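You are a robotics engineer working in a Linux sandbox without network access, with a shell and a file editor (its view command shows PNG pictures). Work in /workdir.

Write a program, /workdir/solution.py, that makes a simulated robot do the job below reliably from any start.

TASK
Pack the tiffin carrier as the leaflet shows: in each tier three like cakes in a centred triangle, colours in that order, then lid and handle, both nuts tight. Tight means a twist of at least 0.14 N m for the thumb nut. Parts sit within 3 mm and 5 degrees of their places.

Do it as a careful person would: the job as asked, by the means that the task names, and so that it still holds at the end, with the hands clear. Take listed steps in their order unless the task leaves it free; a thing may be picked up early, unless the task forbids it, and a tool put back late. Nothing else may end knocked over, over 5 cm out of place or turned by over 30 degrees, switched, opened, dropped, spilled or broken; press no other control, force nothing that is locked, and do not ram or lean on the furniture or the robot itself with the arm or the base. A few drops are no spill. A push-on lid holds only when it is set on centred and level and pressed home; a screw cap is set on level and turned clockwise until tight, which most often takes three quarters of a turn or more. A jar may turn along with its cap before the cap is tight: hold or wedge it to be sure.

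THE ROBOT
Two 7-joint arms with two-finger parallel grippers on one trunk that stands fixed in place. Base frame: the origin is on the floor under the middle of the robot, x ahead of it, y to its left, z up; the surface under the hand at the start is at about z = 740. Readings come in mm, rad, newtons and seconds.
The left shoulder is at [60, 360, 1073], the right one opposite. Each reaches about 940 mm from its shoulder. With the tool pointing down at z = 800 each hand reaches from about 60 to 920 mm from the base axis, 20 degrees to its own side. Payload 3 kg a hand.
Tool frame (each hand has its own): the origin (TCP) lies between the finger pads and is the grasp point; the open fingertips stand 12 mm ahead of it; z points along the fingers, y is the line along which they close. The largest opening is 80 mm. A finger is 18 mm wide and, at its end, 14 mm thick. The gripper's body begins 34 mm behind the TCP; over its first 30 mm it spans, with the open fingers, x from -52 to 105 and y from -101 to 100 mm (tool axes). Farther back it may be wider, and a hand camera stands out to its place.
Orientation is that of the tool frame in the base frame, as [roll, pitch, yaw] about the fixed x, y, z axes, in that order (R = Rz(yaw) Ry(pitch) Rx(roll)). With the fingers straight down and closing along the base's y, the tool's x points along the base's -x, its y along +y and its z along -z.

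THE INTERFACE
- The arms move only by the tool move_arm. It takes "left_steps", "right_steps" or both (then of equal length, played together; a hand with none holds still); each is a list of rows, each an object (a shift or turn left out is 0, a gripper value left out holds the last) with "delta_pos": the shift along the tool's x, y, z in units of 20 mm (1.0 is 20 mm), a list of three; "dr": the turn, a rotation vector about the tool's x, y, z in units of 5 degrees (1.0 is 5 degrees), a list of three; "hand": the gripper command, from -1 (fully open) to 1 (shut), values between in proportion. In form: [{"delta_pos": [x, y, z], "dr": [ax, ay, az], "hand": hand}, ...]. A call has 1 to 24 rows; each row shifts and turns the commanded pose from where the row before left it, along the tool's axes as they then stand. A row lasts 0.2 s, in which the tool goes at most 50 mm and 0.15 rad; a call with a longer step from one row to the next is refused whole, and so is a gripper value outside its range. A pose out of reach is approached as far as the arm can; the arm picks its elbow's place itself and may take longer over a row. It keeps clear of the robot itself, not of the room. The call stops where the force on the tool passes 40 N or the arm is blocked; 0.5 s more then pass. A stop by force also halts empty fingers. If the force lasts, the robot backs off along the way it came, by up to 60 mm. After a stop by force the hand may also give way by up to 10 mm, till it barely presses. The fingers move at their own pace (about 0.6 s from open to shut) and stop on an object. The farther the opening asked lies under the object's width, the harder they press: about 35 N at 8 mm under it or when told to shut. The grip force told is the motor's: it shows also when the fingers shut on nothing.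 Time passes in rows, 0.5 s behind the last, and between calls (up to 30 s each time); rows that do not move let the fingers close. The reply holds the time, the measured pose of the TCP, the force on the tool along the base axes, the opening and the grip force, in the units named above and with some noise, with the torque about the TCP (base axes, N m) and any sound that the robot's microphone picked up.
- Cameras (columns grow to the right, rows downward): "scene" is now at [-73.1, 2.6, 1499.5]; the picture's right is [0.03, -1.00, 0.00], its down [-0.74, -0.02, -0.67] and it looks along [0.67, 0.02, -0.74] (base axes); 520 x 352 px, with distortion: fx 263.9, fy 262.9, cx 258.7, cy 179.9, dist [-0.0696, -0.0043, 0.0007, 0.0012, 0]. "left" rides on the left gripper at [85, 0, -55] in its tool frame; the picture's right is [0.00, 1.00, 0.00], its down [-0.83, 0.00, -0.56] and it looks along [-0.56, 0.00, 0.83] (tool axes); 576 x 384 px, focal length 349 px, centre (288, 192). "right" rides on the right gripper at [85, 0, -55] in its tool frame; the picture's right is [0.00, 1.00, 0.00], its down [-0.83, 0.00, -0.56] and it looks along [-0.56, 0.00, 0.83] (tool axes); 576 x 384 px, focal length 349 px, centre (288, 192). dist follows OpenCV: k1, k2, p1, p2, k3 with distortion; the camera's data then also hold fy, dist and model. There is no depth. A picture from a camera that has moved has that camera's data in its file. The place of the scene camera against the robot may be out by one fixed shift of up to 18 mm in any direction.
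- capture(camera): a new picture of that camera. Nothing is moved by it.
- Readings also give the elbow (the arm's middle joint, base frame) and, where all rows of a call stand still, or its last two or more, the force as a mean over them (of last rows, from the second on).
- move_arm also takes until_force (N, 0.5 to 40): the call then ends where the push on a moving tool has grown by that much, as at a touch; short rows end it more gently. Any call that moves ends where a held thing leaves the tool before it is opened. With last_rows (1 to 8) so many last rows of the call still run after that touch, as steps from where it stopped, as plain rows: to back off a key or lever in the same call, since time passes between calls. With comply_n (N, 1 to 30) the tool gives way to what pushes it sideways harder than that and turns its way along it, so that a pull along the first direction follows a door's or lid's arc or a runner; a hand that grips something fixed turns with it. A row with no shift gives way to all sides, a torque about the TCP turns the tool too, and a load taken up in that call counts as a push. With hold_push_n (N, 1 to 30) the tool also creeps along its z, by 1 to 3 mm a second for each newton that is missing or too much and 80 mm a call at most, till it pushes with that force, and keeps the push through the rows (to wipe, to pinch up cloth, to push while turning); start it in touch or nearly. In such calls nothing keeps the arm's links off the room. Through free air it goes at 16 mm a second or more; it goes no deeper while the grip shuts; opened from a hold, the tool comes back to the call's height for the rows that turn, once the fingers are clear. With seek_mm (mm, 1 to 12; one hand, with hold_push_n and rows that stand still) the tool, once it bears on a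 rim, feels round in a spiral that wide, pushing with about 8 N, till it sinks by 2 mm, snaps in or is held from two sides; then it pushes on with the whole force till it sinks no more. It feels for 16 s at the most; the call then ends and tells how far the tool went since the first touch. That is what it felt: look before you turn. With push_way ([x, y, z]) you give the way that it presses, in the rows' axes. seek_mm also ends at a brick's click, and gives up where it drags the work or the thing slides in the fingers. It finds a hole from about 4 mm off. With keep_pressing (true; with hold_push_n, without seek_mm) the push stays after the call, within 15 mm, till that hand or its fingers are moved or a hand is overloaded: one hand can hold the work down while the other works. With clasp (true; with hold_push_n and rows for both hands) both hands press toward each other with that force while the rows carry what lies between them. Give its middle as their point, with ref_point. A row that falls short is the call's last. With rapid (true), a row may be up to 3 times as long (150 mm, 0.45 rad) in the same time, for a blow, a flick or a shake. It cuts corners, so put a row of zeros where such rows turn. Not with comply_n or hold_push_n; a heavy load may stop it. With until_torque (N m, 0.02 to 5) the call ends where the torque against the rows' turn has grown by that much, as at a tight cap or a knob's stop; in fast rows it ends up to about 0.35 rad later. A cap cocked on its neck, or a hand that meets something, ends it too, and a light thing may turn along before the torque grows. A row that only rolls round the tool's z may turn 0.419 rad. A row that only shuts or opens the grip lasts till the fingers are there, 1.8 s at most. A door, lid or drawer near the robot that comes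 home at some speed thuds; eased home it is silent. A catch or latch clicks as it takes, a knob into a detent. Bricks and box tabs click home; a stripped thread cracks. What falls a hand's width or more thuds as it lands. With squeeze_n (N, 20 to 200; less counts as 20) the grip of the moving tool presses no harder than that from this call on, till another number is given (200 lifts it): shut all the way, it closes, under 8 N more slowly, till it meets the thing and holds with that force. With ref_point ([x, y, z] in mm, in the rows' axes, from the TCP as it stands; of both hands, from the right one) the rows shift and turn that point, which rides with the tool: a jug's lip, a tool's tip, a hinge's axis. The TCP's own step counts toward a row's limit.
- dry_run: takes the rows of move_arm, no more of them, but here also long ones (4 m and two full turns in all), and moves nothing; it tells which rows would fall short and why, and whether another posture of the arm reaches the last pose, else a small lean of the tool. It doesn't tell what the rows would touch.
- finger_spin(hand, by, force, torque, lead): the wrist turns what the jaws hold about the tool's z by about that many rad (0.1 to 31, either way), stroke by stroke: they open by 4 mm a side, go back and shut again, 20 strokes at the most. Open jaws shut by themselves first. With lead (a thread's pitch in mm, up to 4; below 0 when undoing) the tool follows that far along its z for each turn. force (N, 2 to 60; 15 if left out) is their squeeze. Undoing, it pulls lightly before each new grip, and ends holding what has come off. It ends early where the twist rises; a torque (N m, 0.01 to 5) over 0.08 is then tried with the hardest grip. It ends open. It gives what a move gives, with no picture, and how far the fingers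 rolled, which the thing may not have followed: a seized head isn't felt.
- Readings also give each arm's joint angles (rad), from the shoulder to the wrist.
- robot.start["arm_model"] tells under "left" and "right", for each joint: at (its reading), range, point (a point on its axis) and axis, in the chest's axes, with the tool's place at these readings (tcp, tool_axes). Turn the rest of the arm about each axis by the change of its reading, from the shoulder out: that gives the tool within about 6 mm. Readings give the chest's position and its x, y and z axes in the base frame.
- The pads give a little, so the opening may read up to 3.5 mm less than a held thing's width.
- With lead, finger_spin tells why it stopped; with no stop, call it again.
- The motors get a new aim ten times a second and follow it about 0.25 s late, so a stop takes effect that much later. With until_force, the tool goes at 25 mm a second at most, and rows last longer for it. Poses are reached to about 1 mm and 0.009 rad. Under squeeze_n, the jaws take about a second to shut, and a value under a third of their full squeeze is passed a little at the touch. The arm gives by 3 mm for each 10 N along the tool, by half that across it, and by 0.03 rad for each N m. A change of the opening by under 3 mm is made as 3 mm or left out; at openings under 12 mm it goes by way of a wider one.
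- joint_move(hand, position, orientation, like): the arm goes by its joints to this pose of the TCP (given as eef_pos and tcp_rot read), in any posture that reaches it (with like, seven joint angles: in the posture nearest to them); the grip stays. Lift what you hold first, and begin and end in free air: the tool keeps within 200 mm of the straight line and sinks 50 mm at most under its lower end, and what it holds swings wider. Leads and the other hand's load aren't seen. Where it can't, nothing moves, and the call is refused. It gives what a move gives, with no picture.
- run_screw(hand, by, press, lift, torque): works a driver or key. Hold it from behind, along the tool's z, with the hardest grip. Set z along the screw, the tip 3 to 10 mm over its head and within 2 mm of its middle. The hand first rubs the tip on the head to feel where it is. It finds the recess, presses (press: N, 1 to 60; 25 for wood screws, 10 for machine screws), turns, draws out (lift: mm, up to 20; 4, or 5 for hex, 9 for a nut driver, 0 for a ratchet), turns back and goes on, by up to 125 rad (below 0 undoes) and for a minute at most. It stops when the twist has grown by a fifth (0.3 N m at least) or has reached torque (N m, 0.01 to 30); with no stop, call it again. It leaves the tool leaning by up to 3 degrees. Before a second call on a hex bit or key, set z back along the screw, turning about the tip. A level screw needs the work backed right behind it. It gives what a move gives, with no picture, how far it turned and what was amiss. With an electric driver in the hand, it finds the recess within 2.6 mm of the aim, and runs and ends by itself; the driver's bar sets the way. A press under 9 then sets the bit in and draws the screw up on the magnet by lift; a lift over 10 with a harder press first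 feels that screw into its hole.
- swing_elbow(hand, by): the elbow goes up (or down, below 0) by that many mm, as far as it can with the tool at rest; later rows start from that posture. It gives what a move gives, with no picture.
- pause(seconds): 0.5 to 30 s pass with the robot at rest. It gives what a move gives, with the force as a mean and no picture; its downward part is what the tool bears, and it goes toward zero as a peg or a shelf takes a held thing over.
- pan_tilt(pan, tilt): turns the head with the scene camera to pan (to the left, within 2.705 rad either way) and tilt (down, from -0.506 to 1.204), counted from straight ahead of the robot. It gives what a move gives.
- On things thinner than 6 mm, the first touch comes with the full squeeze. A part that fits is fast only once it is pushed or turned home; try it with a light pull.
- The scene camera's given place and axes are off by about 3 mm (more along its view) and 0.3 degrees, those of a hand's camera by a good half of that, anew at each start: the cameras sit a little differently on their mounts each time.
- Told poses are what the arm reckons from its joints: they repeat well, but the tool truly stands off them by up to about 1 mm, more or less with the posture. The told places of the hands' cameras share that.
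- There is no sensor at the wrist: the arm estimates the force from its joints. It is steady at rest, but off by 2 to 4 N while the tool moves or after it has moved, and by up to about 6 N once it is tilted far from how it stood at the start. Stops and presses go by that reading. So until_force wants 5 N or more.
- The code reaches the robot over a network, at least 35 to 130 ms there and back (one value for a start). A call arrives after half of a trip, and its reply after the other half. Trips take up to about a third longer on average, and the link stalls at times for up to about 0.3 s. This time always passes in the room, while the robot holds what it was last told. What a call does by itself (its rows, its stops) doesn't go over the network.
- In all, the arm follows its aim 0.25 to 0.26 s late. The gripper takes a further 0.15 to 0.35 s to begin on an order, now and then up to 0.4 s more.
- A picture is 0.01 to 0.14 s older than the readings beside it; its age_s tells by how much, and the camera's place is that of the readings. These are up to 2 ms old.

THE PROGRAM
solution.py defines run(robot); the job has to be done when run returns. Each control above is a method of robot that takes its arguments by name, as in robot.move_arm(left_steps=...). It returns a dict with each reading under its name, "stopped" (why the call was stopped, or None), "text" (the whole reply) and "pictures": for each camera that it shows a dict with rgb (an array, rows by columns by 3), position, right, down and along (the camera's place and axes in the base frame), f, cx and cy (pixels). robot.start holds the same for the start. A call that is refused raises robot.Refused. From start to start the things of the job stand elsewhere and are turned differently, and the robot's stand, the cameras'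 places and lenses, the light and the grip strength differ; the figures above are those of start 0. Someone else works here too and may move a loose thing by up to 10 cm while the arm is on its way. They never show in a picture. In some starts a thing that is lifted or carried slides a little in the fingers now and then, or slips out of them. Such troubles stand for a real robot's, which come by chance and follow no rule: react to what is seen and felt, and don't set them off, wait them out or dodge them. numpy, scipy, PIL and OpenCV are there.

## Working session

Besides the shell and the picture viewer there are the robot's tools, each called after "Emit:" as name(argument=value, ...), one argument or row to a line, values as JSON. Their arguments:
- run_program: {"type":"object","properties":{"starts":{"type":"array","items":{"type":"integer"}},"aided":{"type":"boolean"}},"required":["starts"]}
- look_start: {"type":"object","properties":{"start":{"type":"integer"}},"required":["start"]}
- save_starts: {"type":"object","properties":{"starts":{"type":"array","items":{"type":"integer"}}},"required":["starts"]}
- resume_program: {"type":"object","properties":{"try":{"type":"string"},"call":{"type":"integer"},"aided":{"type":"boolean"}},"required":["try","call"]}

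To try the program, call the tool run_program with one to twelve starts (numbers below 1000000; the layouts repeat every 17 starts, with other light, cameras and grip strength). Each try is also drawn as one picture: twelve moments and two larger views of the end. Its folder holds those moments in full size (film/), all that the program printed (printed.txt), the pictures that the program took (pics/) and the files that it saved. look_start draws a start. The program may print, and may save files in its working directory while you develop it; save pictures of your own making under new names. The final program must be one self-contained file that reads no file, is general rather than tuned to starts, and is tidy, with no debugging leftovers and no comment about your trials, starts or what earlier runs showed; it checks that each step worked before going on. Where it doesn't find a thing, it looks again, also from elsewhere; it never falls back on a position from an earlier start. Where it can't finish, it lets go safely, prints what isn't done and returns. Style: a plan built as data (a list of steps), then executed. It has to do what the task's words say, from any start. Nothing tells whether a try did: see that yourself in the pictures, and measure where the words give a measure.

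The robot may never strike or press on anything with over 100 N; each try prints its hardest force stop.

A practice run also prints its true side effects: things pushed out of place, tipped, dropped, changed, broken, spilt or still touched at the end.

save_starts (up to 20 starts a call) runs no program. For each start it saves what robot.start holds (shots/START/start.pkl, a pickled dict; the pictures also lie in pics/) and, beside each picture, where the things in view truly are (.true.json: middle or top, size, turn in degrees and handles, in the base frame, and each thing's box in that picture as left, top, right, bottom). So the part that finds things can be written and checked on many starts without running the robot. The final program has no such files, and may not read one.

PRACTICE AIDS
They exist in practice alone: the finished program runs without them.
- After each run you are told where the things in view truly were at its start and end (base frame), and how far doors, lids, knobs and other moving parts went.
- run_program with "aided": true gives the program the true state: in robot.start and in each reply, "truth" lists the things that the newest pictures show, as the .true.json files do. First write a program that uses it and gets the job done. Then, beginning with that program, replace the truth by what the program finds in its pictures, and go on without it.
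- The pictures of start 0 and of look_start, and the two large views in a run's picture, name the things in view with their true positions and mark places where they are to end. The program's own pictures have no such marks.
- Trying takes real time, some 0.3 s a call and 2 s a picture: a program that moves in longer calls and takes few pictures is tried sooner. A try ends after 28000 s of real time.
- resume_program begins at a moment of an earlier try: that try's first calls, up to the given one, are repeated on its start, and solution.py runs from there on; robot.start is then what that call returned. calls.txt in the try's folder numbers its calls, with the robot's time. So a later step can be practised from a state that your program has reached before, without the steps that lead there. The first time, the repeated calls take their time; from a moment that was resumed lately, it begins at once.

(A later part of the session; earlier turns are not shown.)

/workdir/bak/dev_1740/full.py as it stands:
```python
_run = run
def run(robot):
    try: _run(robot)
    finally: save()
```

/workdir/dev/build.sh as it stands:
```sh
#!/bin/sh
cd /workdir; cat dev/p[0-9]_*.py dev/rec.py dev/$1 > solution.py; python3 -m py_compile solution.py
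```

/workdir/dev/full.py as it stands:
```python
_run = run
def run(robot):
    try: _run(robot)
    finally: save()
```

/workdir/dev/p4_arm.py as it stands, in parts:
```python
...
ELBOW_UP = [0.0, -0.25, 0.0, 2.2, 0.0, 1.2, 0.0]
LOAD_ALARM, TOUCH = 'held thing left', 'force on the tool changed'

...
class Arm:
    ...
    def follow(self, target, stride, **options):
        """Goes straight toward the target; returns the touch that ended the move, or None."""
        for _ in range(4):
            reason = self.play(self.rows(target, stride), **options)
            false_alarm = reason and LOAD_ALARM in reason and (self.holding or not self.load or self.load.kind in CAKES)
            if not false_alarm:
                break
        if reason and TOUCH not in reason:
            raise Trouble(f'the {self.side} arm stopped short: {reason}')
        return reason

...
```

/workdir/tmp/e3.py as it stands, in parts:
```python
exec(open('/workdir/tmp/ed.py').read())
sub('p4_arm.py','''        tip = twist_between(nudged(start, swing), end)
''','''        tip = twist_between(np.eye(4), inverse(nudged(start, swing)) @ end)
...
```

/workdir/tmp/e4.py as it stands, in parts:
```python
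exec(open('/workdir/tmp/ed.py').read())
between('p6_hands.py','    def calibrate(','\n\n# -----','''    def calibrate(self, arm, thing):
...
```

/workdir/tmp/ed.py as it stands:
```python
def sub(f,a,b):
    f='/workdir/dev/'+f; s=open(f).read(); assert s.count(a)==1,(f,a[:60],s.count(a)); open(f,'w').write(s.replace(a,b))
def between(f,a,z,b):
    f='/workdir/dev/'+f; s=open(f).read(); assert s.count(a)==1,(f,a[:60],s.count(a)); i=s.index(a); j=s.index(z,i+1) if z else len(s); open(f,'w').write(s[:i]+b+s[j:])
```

```bash
cd /workdir && grep -H "passed its limit" runs/0*/log.txt | sed 's/<[a-z]* joints[^>]*>//; s/stopped in row//; s/the force on the tool passed its limit at 40 N.*<stops/<stops/; s/runs.//; s/.log.txt//' | cut -c1-250; grep -h "until_force': 6" runs/05[458]*/log.txt | grep "n5" | sed 's/<[a-z]* joints[^>]*>//; s/the force on the tool//' | cut -c1-200; cat tmp/sim_all.txt
```

```text
032_start3:[13] 130.9 l move_arm n18   -> [617.5  67.  760. ] h -68.5 t 0.2 F [ 4.2  0.6 -0.1] M [ 0.01  0.4  -0.13] gap 4.3 grip 24.0  12 (left hand): <stops so far: 1, the hardest at 40 N>
055_start37:[9] 82.5 r move_arm n4   -> [725.9 -13.6 759.9] h -216.6 t 0.1 F [-0.1 -3.4  0. ] M [ 0.    0.15 -0.12] gap 4.4 grip 24.2  2 (right hand): <stops so far: 1, the hardest at 40 N>
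058_start54:[22] 177.0 l move_arm n5  {'until_force': 6} -> [704.  111.  760.5] h -108.0 t 0.1 F [ 1.9  1.1 -0.2] M [ 0.    0.1  -0.06] gap 24.2 grip 0.0  4 (left hand): <stops so far: 1, the hardest at 40 N>
[12] 106.0 r move_arm n5  {'until_force': 6} -> [614.6 -10.3 760.2] h 89.5 t 0.1 F [ 1.4 -1.8  0.7] M [0.4  0.14 0.1 ] gap 23.9 grip 0.2 stopped in row 4 (right hand):  changed by as much as was asked
[9] 71.9 r move_arm n5  {'until_force': 6} -> [704.4  69.9 759.9] h -248.2 t 0.1 F [-0.9 -3.1  0.8] M [0.25 0.02 0.04] gap 24.3 grip 0.1 stopped in row 5 (right hand):  changed by as much as was asked
[22] 199.7 r move_arm n5  {'until_force': 6} -> [704.1  21.7 760.1] h -255.7 t 0.1 F [-0.8  0.7  2.5] M [-0.16 -0.02 -0.05] gap 23.7 grip 0.0 stopped in row 5 (right hand):  changed by as much as was 
[9] 54.8 r move_arm n5  {'until_force': 6} -> [682.  -41.  762.2] h -204.7 t 14.0 F [1.5 0.7 0.8] M [ 0.07  0.02 -0.07] gap 24.1 grip 0.1 stopped in row 4 (right hand):  changed by as much as was aske
[22] 180.2 l move_arm n5  {'until_force': 6} -> [702.2 108.7 760.2] h -108.3 t 0.3 F [-0.2  2.1  0. ] M [-0.19  0.05  0.28] gap 23.6 grip 0.0 stopped in row 4 (left hand):  changed by as much as was a
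[26] 218.1 r move_arm n5  {'until_force': 6} -> [614.1  -6.7 760.1] h -269.6 t 0.3 F [-0.5  0.4  1. ] M [0.05 0.16 0.15] gap 24.5 grip 0.1 stopped in row 4 (right hand):  changed by as much as was ask
[22] 177.0 l move_arm n5  {'until_force': 6} -> [704.  111.  760.5] h -108.0 t 0.1 F [ 1.9  1.1 -0.2] M [ 0.    0.1  -0.06] gap 24.2 grip 0.0 stopped in row 4 (left hand):  passed its limit at 40 N (t
```

```bash
cd /workdir && cat > tmp/e5.py <<'E'
exec(open('/workdir/tmp/ed.py').read())
sub('p4_arm.py',"'force on the tool changed'","'force on the tool'")
sub('p4_arm.py','''        if reason and TOUCH not in reason:''','''        if reason and not ('until_force' in options and TOUCH in reason):''')
E
python3 tmp/e5.py; sh dev/build.sh full.py; sleep 45; cat tmp/sim_all.txt; cat tmp/a.txt tmp/b.txt | wc -l; ps aux | grep t25 | head -3 | cut -c1-150
```

```text
16
agent    11834  0.0  0.0   4320  2648 ?        S    18:19   0:00 grep t25
```

```bash
cd /workdir; cat tmp/sim_all.txt | cut -c1-260; ps aux | grep t25 | grep -v grep | wc -l; grep -n "TOUCH" dev/p4_arm.py; tail -5 solution.py
```

```text
0 ok 969s cpu 79s  thumb_nut[743 -331]>[699 -99] thumb_nut[858 352]>[760 360]
2 ok 1080s cpu 134s  handle[576 -10]>[740 420] SLIDE[616 10]+0 thumb_nut[793 -150]>[719 -379] red_cake[818 -46]>[800 -100] thumb_nut[861 336]>[760 339]
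4 ok 1164s cpu 63s  red_cake[502 62]>[740 380] handle[567 36]>[580 340] SLIDE[555 -6]+0 red_cake[514 -456]>[540 -540] green_cake[831 15]>[719 140] yellow_cake[891 -298]>[740 -259] thumb_nut[893 335]>[760 340]
6 ok 1050s cpu 70s  SLIDE[678 45]-45 green_cake[672 -446]>[759 -439] thumb_nut[880 468]>[760 439] thumb_nut[869 -296]>[759 -359]
8 ok 1008s cpu 66s  red_cake[796 64]>[740 200] yellow_cake[652 -165]>[719 200]
10 ok 1054s cpu 65s  red_cake[485 -265]>[699 220] green_cake[555 -468]>[539 -540] yellow_cake[491 -99]>[500 -60]
12 ok 1055s cpu 50s  handle[590 118]>[600 440] SLIDE[652 74]+0 red_cake[700 -310]>[659 -499] thumb_nut[890 -63]>[780 -180]
14 ok 1017s cpu 44s  pink_tier[749 -127]>[600 360] SLIDE[702 3]+0 green_cake[611 -274]>[679 219]
16 ok 1022s cpu 66s  SLIDE[585 39]+0 green_cake[540 -289]>[640 -179] yellow_cake[399 -397]>[640 -180]
1 ok 980s cpu 77s  SLIDE[627 89]+0 green_cake[794 -43]>[720 -120]
3 ok 1293s cpu 200s  green_tier[809 325]>[720 400] SLIDE[800 190]+0 green_cake[871 22]>[720 280] SLIDE[820 30]+0 thumb_nut[896 168]>[819 239] handle[614 94]>[619 579] SLIDE[660 70]+45 red_cake[540 -92]>[759 380] pink_tier[849 -155]>[820 -120]
5 ok 977s cpu 91s  thumb_nut[771 -8]>[739 320]
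7 ok 1004s cpu 68s  SLIDE[669 36]+0 yellow_cake[498 -399]>[440 -19] thumb_nut[658 -343]>[620 -179]
9 ok 1179s cpu 109s  lid[574 363]>[579 399] SLIDE[695 222]+45 pink_tier[788 -79]>[540 699] thumb_nut[876 101]>[739 -19] handle[559 164]>[540 519] SLIDE[615 122]+0 thumb_nut[739 -19]>[759 299] thumb_nut[840 -212]>[739 -220]
11 ok 1110s cpu 97s  SLIDE[641 -38]+0 red_cake[447 -285]>[720 199] yellow_cake[608 -327]>[459 -100] thumb_nut[749 -52]>[739 -279] thumb_nut[642 124]>[600 180]
13 ok 973s cpu 74s  handle[587 142]>[740 459] SLIDE[611 130]+45
15 ok 1161s cpu 58s  handle[623 51]>[640 339] SLIDE[680 40]+0 pink_tier[839 -274]>[820 -319] red_cake[861 -105]>[760 -219] green_cake[711 -460]>[720 -540] green_cake[590 -451]>[600 -540] thumb_nut[873 340]>[760 340]
0
8:LOAD_ALARM, TOUCH = 'held thing left', 'force on the tool'
142:        if reason and not ('until_force' in options and TOUCH in reason):
    pickle.dump(SHOTS, open('shots.pkl', 'wb')); open('notes.txt', 'w').write('\n'.join(NOTES) + '\n'); open('log.txt', 'w').write('\n'.join(CALLS) + '\n')
_run = run
def run(robot):
    try: _run(robot)
    finally: save()
```

Emit:
run_program(
  starts=[27,28,30,31,32,33,71,55],
  aided=true,
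)

```text
start 27: the program ran to its end; ended at 1764 s after 778 calls; force stops 0; side effects: none; picture: runs/059_start27/film.png
truly, at the start (base frame, mm): tiffin frame middle [690.0, 0.0, 830.0], turned -90.0 degrees; tiffin tier middle [732.0, 205.0, 763.0], turned -79.0 degrees; ang ku cake middle [488.0, 74.0, 751.0], turned 17.0 degrees; ang ku cake middle [483.0, -264.0, 755.0], turned 113.0 degrees; ang ku cake middle [711.0, -441.0, 751.0], turned 69.0 degrees; tiffin tier middle [853.0, -197.0, 763.0], turned 11.0 degrees; pandan cup cake middle [508.0, -1.0, 751.0], turned 67.0 degrees; pandan cup cake middle [556.0, -468.0, 751.0], turned 6.0 degrees; pandan cup cake middle [536.0, -358.0, 757.0], turned 92.0 degrees; tiffin tier middle [617.0, 417.0, 763.0], turned 172.0 degrees; apam cake middle [604.0, -130.0, 759.0], turned -117.0 degrees; apam cake middle [585.0, -231.0, 759.0], turned 79.0 degrees; apam cake middle [491.0, -100.0, 753.0], turned 76.0 degrees; tiffin lid middle [537.0, 181.0, 755.0], turned -87.0 degrees; tiffin handle middle [582.0, 7.0, 762.0], turned -81.0 degrees; thumb nut middle [836.0, 373.0, 747.0], turned 163.0 degrees
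truly, at the end (base frame, mm): tiffin frame middle [689.0, 0.0, 830.0], turned -91.0 degrees; tiffin tier middle [689.0, 0.0, 771.0], turned -91.0 degrees; tiffin tier middle [689.0, 0.0, 813.0], turned 89.0 degrees; tiffin tier middle [689.0, 0.0, 855.0], turned 89.0 degrees; tiffin lid middle [689.0, 0.0, 889.0], turned -88.0 degrees; tiffin handle middle [689.0, 0.0, 926.0], turned -90.0 degrees; thumb nut middle [688.0, -79.0, 917.0], turned 128.0 degrees; thumb nut middle [690.0, 79.0, 917.0], turned -117.0 degrees
The carrier is packed.

start 28: the program ran to its end; ended at 2202 s after 1397 calls; force stops 0; side effects: none; picture: runs/059_start28/film.png
truly, at the start (base frame, mm): tiffin frame middle [639.0, -57.0, 830.0], turned -91.0 degrees; tiffin tier middle [768.0, 210.0, 763.0], turned 90.0 degrees; ang ku cake middle [445.0, -286.0, 755.0], turned -8.0 degrees; ang ku cake middle [430.0, -2.0, 751.0], turned -1.0 degrees; ang ku cake middle [728.0, -198.0, 751.0], turned 82.0 degrees; tiffin tier middle [723.0, -439.0, 763.0], turned 3.0 degrees; pandan cup cake middle [809.0, -195.0, 751.0], turned 70.0 degrees; pandan cup cake middle [533.0, -182.0, 757.0], turned 5.0 degrees; pandan cup cake middle [420.0, -422.0, 751.0], turned 118.0 degrees; tiffin tier middle [553.0, 379.0, 763.0], turned 48.0 degrees; apam cake middle [467.0, -101.0, 753.0], turned -95.0 degrees; apam cake middle [605.0, -327.0, 756.0], turned 150.0 degrees; apam cake middle [429.0, -203.0, 753.0], turned 108.0 degrees; tiffin lid middle [523.0, 176.0, 755.0], turned -94.0 degrees; tiffin handle middle [531.0, -15.0, 762.0], turned -86.0 degrees; thumb nut middle [640.0, 125.0, 747.0], turned -40.0 degrees
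truly, at the end (base frame, mm): tiffin frame middle [640.0, -40.0, 830.0], turned -93.0 degrees; tiffin tier middle [639.0, -41.0, 771.0], turned 87.0 degrees; tiffin tier middle [640.0, -42.0, 813.0], turned 86.0 degrees; tiffin tier middle [640.0, -41.0, 855.0], turned 87.0 degrees; tiffin lid middle [640.0, -41.0, 889.0], turned -107.0 degrees; tiffin handle middle [740.0, -239.0, 762.0], turned -92.0 degrees; thumb nut middle [640.0, 125.0, 747.0], turned -40.0 degrees; thumb nut middle [748.0, -52.0, 747.0], turned -162.0 degrees; kuih board middle [525.0, -335.0, 743.0], turned -90.0 degrees
handle: the handle does not go onto the rods
handle: the handle does not go onto the rods
handle: the handle does not go onto the rods
handle: the handle does not go onto the rods
handle: the handle does not go onto the rods
handle: the handle does not go onto the rods
handle: the handle does not go onto the rods
handle: the handle does not go onto the rods
Not done: handle, first thumb nut, second thumb nut

start 30: the program ran to its end; ended at 1943 s after 840 calls; force stops 0; side effects: none; picture: runs/059_start30/film.png
truly, at the start (base frame, mm): tiffin frame middle [750.0, 130.0, 830.0], turned -179.0 degrees; tiffin tier middle [781.0, 323.0, 763.0], turned -86.0 degrees; ang ku cake middle [483.0, 74.0, 751.0], turned 177.0 degrees; ang ku cake middle [627.0, -106.0, 757.0], turned -165.0 degrees; ang ku cake middle [679.0, -290.0, 751.0], turned -52.0 degrees; tiffin tier middle [761.0, -131.0, 763.0], turned -98.0 degrees; pandan cup cake middle [679.0, 17.0, 751.0], turned -172.0 degrees; pandan cup cake middle [490.0, 148.0, 751.0], turned 47.0 degrees; pandan cup cake middle [846.0, -340.0, 751.0], turned 103.0 degrees; tiffin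 tier middle [612.0, 556.0, 763.0], turned -134.0 degrees; apam cake middle [554.0, -46.0, 759.0], turned -139.0 degrees; apam cake middle [450.0, -292.0, 753.0], turned 45.0 degrees; apam cake middle [523.0, -326.0, 759.0], turned -106.0 degrees; tiffin lid middle [586.0, 341.0, 755.0], turned 33.0 degrees; tiffin handle middle [586.0, 143.0, 762.0], turned -75.0 degrees; thumb nut middle [773.0, 552.0, 747.0], turned -30.0 degrees
truly, at the end (base frame, mm): tiffin frame middle [621.0, 124.0, 830.0], turned 146.0 degrees; tiffin tier middle [621.0, 124.0, 771.0], turned -34.0 degrees; tiffin tier middle [619.0, 123.0, 813.0], turned -34.0 degrees; tiffin tier middle [621.0, 124.0, 855.0], turned 146.0 degrees; tiffin lid middle [620.0, 124.0, 889.0], turned 68.0 degrees; tiffin handle middle [619.0, 124.0, 926.0], turned 145.0 degrees; thumb nut middle [555.0, 168.0, 917.0], turned -14.0 degrees; thumb nut middle [686.0, 79.0, 917.0], turned -32.0 degrees
stand the frame within reach: the left arm did not arrive
stand the frame within reach: the frame cannot be slid as planned
stand the frame within reach: the frame cannot be slid as planned
The carrier is packed.

start 31: the program ran to its end; ended at 1806 s after 793 calls; force stops 0; side effects: none; picture: runs/059_start31/film.png
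truly, at the start (base frame, mm): tiffin frame middle [721.0, 43.0, 830.0], turned 89.0 degrees; tiffin tier middle [755.0, 272.0, 763.0], turned -81.0 degrees; ang ku cake middle [492.0, -349.0, 757.0], turned -92.0 degrees; ang ku cake middle [629.0, -413.0, 751.0], turned -25.0 degrees; ang ku cake middle [518.0, -10.0, 751.0], turned 36.0 degrees; tiffin tier middle [748.0, -128.0, 763.0], turned 180.0 degrees; pandan cup cake middle [702.0, -272.0, 751.0], turned -6.0 degrees; pandan cup cake middle [611.0, -273.0, 751.0], turned 146.0 degrees; pandan cup cake middle [431.0, -146.0, 751.0], turned 72.0 degrees; tiffin tier middle [536.0, 531.0, 763.0], turned 128.0 degrees; apam cake middle [428.0, 7.0, 753.0], turned -111.0 degrees; apam cake middle [517.0, -445.0, 753.0], turned -88.0 degrees; apam cake middle [810.0, -229.0, 753.0], turned 100.0 degrees; tiffin lid middle [518.0, 220.0, 755.0], turned 21.0 degrees; tiffin handle middle [522.0, 65.0, 762.0], turned -3.0 degrees; thumb nut middle [685.0, 463.0, 747.0], turned 73.0 degrees
truly, at the end (base frame, mm): tiffin frame middle [740.0, 6.0, 830.0], turned 116.0 degrees; tiffin tier middle [741.0, 5.0, 771.0], turned -64.0 degrees; tiffin tier middle [741.0, 6.0, 813.0], turned -64.0 degrees; tiffin tier middle [741.0, 6.0, 855.0], turned 116.0 degrees; tiffin lid middle [741.0, 6.0, 889.0], turned 36.0 degrees; tiffin handle middle [742.0, 5.0, 926.0], turned 117.0 degrees; thumb nut middle [705.0, 77.0, 917.0], turned 56.0 degrees; thumb nut middle [775.0, -65.0, 917.0], turned 132.0 degrees
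The carrier is packed.

start 32: the program ran to its end; ended at 2073 s after 940 calls; force stops 0; side effects: tingkat green1 broken; picture: runs/059_start32/film.png
truly, at the start (base frame, mm): tiffin frame middle [740.0, 0.0, 830.0], turned -90.0 degrees; tiffin tier middle [823.0, 195.0, 763.0], turned 165.0 degrees; ang ku cake middle [860.0, -105.0, 751.0], turned 153.0 degrees; ang ku cake middle [544.0, -36.0, 751.0], turned -144.0 degrees; ang ku cake middle [529.0, -129.0, 751.0], turned -88.0 degrees; tiffin tier middle [838.0, -274.0, 763.0], turned -98.0 degrees; pandan cup cake middle [772.0, -140.0, 751.0], turned 100.0 degrees; pandan cup cake middle [590.0, -449.0, 756.0], turned -21.0 degrees; pandan cup cake middle [708.0, -458.0, 754.0], turned -119.0 degrees; tiffin tier middle [713.0, 437.0, 763.0], turned -42.0 degrees; apam cake middle [661.0, -163.0, 759.0], turned -55.0 degrees; apam cake middle [518.0, -194.0, 753.0], turned 67.0 degrees; apam cake middle [657.0, -282.0, 759.0], turned 88.0 degrees; tiffin lid middle [604.0, 230.0, 755.0], turned -91.0 degrees; tiffin handle middle [624.0, 51.0, 762.0], turned -77.0 degrees; thumb nut middle [874.0, 340.0, 747.0], turned -157.0 degrees
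truly, at the end (base frame, mm): tiffin frame middle [654.0, 36.0, 830.0], turned -71.0 degrees; tiffin tier middle [655.0, 37.0, 771.0], turned 109.0 degrees; tiffin tier middle [655.0, 36.0, 813.0], turned -71.0 degrees; tiffin tier middle [654.0, 37.0, 855.0], turned -71.0 degrees; tiffin lid middle [654.0, 37.0, 889.0], turned -82.0 degrees; tiffin handle middle [652.0, 37.0, 926.0], turned -71.0 degrees; thumb nut middle [680.0, -38.0, 917.0], turned -164.0 degrees; thumb nut middle [628.0, 111.0, 917.0], turned 139.0 degrees
The carrier is packed.

start 33: the program ran to its end; ended at 2034 s after 929 calls; force stops 0; side effects: none; picture: runs/059_start33/film.png
truly, at the start (base frame, mm): tiffin frame middle [602.0, 39.0, 830.0], turned -86.0 degrees; tiffin tier middle [655.0, 278.0, 763.0], turned -113.0 degrees; ang ku cake middle [737.0, -30.0, 751.0], turned -54.0 degrees; ang ku cake middle [518.0, -226.0, 757.0], turned 19.0 degrees; ang ku cake middle [545.0, -499.0, 751.0], turned -48.0 degrees; tiffin tier middle [685.0, -176.0, 763.0], turned 104.0 degrees; pandan cup cake middle [537.0, -290.0, 757.0], turned 164.0 degrees; pandan cup cake middle [612.0, -407.0, 751.0], turned 73.0 degrees; pandan cup cake middle [474.0, -79.0, 757.0], turned 119.0 degrees; tiffin tier middle [435.0, 445.0, 763.0], turned 15.0 degrees; apam cake middle [398.0, -397.0, 757.0], turned 41.0 degrees; apam cake middle [376.0, -63.0, 753.0], turned -58.0 degrees; apam cake middle [656.0, -332.0, 753.0], turned 41.0 degrees; tiffin lid middle [474.0, 246.0, 755.0], turned -88.0 degrees; tiffin handle middle [445.0, 67.0, 762.0], turned 50.0 degrees; thumb nut middle [813.0, 286.0, 747.0], turned -99.0 degrees
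truly, at the end (base frame, mm): tiffin frame middle [561.0, 40.0, 830.0], turned -73.0 degrees; tiffin tier middle [562.0, 41.0, 771.0], turned -73.0 degrees; tiffin tier middle [562.0, 40.0, 813.0], turned 107.0 degrees; tiffin tier middle [561.0, 41.0, 855.0], turned -73.0 degrees; tiffin lid middle [563.0, 41.0, 889.0], turned -91.0 degrees; tiffin handle middle [560.0, 41.0, 926.0], turned 107.0 degrees; thumb nut middle [585.0, -35.0, 917.0], turned -123.0 degrees; thumb nut middle [538.0, 116.0, 917.0], turned 76.0 degrees
first thumb nut: the thumb nut does not go onto the rods
The carrier is packed.

start 71: the program ran to its end; ended at 1555 s after 706 calls; force stops 1, the hardest at 40 N; side effects: none; picture: runs/059_start71/film.png
truly, at the start (base frame, mm): tiffin frame middle [761.0, 91.0, 830.0], turned -88.0 degrees; tiffin tier middle [811.0, 325.0, 763.0], turned 4.0 degrees; ang ku cake middle [525.0, -186.0, 751.0], turned -134.0 degrees; ang ku cake middle [540.0, -92.0, 754.0], turned 90.0 degrees; ang ku cake middle [609.0, -64.0, 757.0], turned 110.0 degrees; tiffin tier middle [850.0, -154.0, 763.0], turned -7.0 degrees; pandan cup cake middle [809.0, -271.0, 751.0], turned 151.0 degrees; pandan cup cake middle [872.0, 21.0, 751.0], turned -144.0 degrees; pandan cup cake middle [603.0, -175.0, 757.0], turned -107.0 degrees; tiffin tier middle [788.0, 557.0, 763.0], turned -101.0 degrees; apam cake middle [601.0, -343.0, 759.0], turned 25.0 degrees; apam cake middle [547.0, 71.0, 753.0], turned -128.0 degrees; apam cake middle [757.0, -377.0, 753.0], turned -94.0 degrees; tiffin lid middle [600.0, 304.0, 755.0], turned -79.0 degrees; tiffin handle middle [616.0, 95.0, 762.0], turned -89.0 degrees; thumb nut middle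 [898.0, 168.0, 747.0], turned 61.0 degrees
truly, at the end (base frame, mm): tiffin frame middle [781.0, -125.0, 830.0], turned -85.0 degrees; tiffin tier middle [811.0, 325.0, 763.0], turned 4.0 degrees; ang ku cake middle [525.0, -186.0, 751.0], turned -134.0 degrees; ang ku cake middle [540.0, -92.0, 754.0], turned 90.0 degrees; ang ku cake middle [609.0, -64.0, 757.0], turned 110.0 degrees; tiffin tier middle [661.0, -440.0, 763.0], turned 173.0 degrees; pandan cup cake middle [809.0, -271.0, 751.0], turned 151.0 degrees; pandan cup cake middle [659.0, 80.0, 751.0], turned -54.0 degrees; pandan cup cake middle [603.0, -175.0, 757.0], turned -107.0 degrees; tiffin tier middle [788.0, 557.0, 763.0], turned -101.0 degrees; apam cake middle [601.0, -343.0, 759.0], turned 25.0 degrees; apam cake middle [547.0, 71.0, 753.0], turned -128.0 degrees; apam cake middle [757.0, -377.0, 753.0], turned -94.0 degrees; tiffin lid middle [600.0, 304.0, 755.0], turned -79.0 degrees; tiffin handle middle [779.0, 180.0, 762.0], turned -179.0 degrees; thumb nut middle [680.0, 439.0, 747.0], turned 148.0 degrees
stand the frame within reach: the fingers met something above the frame
stand the frame within reach: there is no way to fetch the green cake
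green tier onto the rods: there is no way to fetch the green tier
green tier onto the rods: there is no way to fetch the green tier
green tier onto the rods: there is no way to fetch the green tier
green tier onto the rods: there is no way to fetch the green tier
green tier onto the rods: there is no way to fetch the green tier
green tier onto the rods: there is no way to fetch the green tier
green tier onto the rods: there is no way to fetch the green tier
green tier onto the rods: there is no way to fetch the green tier
Not done: green tier onto the rods, three red cakes, pink tier onto the rods, three green cakes, cream tier onto the rods, three yellow cakes, lid, handle, first thumb nut, second thumb nut

start 55: the program ran to its end; ended at 2058 s after 926 calls; force stops 1, the hardest at 40 N; side effects: none; picture: runs/059_start55/film.png
truly, at the start (base frame, mm): tiffin frame middle [676.0, -7.0, 830.0], turned -89.0 degrees; tiffin tier middle [722.0, 197.0, 763.0], turned -84.0 degrees; ang ku cake middle [503.0, 63.0, 751.0], turned 6.0 degrees; ang ku cake middle [603.0, -373.0, 757.0], turned 85.0 degrees; ang ku cake middle [514.0, -457.0, 755.0], turned 28.0 degrees; tiffin tier middle [750.0, -215.0, 763.0], turned -98.0 degrees; pandan cup cake middle [854.0, -466.0, 751.0], turned -83.0 degrees; pandan cup cake middle [833.0, 15.0, 751.0], turned 0.0 degrees; pandan cup cake middle [469.0, -381.0, 751.0], turned -46.0 degrees; tiffin tier middle [597.0, 471.0, 763.0], turned 117.0 degrees; apam cake middle [891.0, -299.0, 753.0], turned 83.0 degrees; apam cake middle [556.0, -272.0, 759.0], turned -90.0 degrees; apam cake middle [646.0, -501.0, 753.0], turned 156.0 degrees; tiffin lid middle [548.0, 224.0, 755.0], turned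 78.0 degrees; tiffin handle middle [569.0, 36.0, 762.0], turned -80.0 degrees; thumb nut middle [895.0, 335.0, 747.0], turned 43.0 degrees
truly, at the end (base frame, mm): tiffin frame middle [576.0, -6.0, 830.0], turned -47.0 degrees; tiffin tier middle [576.0, -7.0, 771.0], turned -46.0 degrees; tiffin tier middle [576.0, -6.0, 813.0], turned -47.0 degrees; tiffin tier middle [576.0, -7.0, 855.0], turned 133.0 degrees; tiffin lid middle [576.0, -6.0, 889.0], turned 41.0 degrees; tiffin handle middle [576.0, -7.0, 926.0], turned 134.0 degrees; thumb nut middle [630.0, -64.0, 917.0], turned -34.0 degrees; thumb nut middle [521.0, 51.0, 917.0], turned -26.0 degrees
stand the frame within reach: the left arm stopped short: stopped in row 3 (left hand): the held thing left the tool; the commanded pose is now the measured one
The carrier is packed.
```

```bash
cd /workdir; ls; ls dev; wc -l dev/p*.py; ls runs | tail -12; for k in 28 32 71; do echo "== $k"; cat runs/059_start$k/printed.txt | head -40; done
```

```text
__pycache__
bak
dev
pics
runs
shots
solution.py
start0
tmp
base0.py
base1.py
build.sh
e1.py
e2.py
e3.py
e4.py
e5.py
e5_body.py
e6.py
e6_body.py
e7.py
e8.py
full.py
lab.py
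mkresume.py
p0_head.py
p1_geom.py
p2_parts.py
p3_fit.py
p4_arm.py
p5_room.py
p6_hands.py
p7_pack.py
p8_plan.py
rec.py
resume.py
short.py
show.py
sim.py
state3.py
   15 dev/p0_head.py
  158 dev/p1_geom.py
  250 dev/p2_parts.py
  263 dev/p3_fit.py
  201 dev/p4_arm.py
  224 dev/p5_room.py
  454 dev/p6_hands.py
  298 dev/p7_pack.py
   48 dev/p8_plan.py
 1911 total
058_start37
058_start38
058_start54
058_start63
059_start27
059_start28
059_start30
059_start31
059_start32
059_start33
059_start55
059_start71
== 28
handle: the handle does not go onto the rods
handle: the handle does not go onto the rods
handle: the handle does not go onto the rods
handle: the handle does not go onto the rods
handle: the handle does not go onto the rods
handle: the handle does not go onto the rods
handle: the handle does not go onto the rods
handle: the handle does not go onto the rods
Not done: handle, first thumb nut, second thumb nut
== 32
The carrier is packed.
== 71
stand the frame within reach: the fingers met something above the frame
stand the frame within reach: there is no way to fetch the green cake
green tier onto the rods: there is no way to fetch the green tier
green tier onto the rods: there is no way to fetch the green tier
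green tier onto the rods: there is no way to fetch the green tier
green tier onto the rods: there is no way to fetch the green tier
green tier onto the rods: there is no way to fetch the green tier
green tier onto the rods: there is no way to fetch the green tier
green tier onto the rods: there is no way to fetch the green tier
green tier onto the rods: there is no way to fetch the green tier
Not done: green tier onto the rods, three red cakes, pink tier onto the rods, three green cakes, cream tier onto the rods, three yellow cakes, lid, handle, first thumb nut, second thumb nut
```

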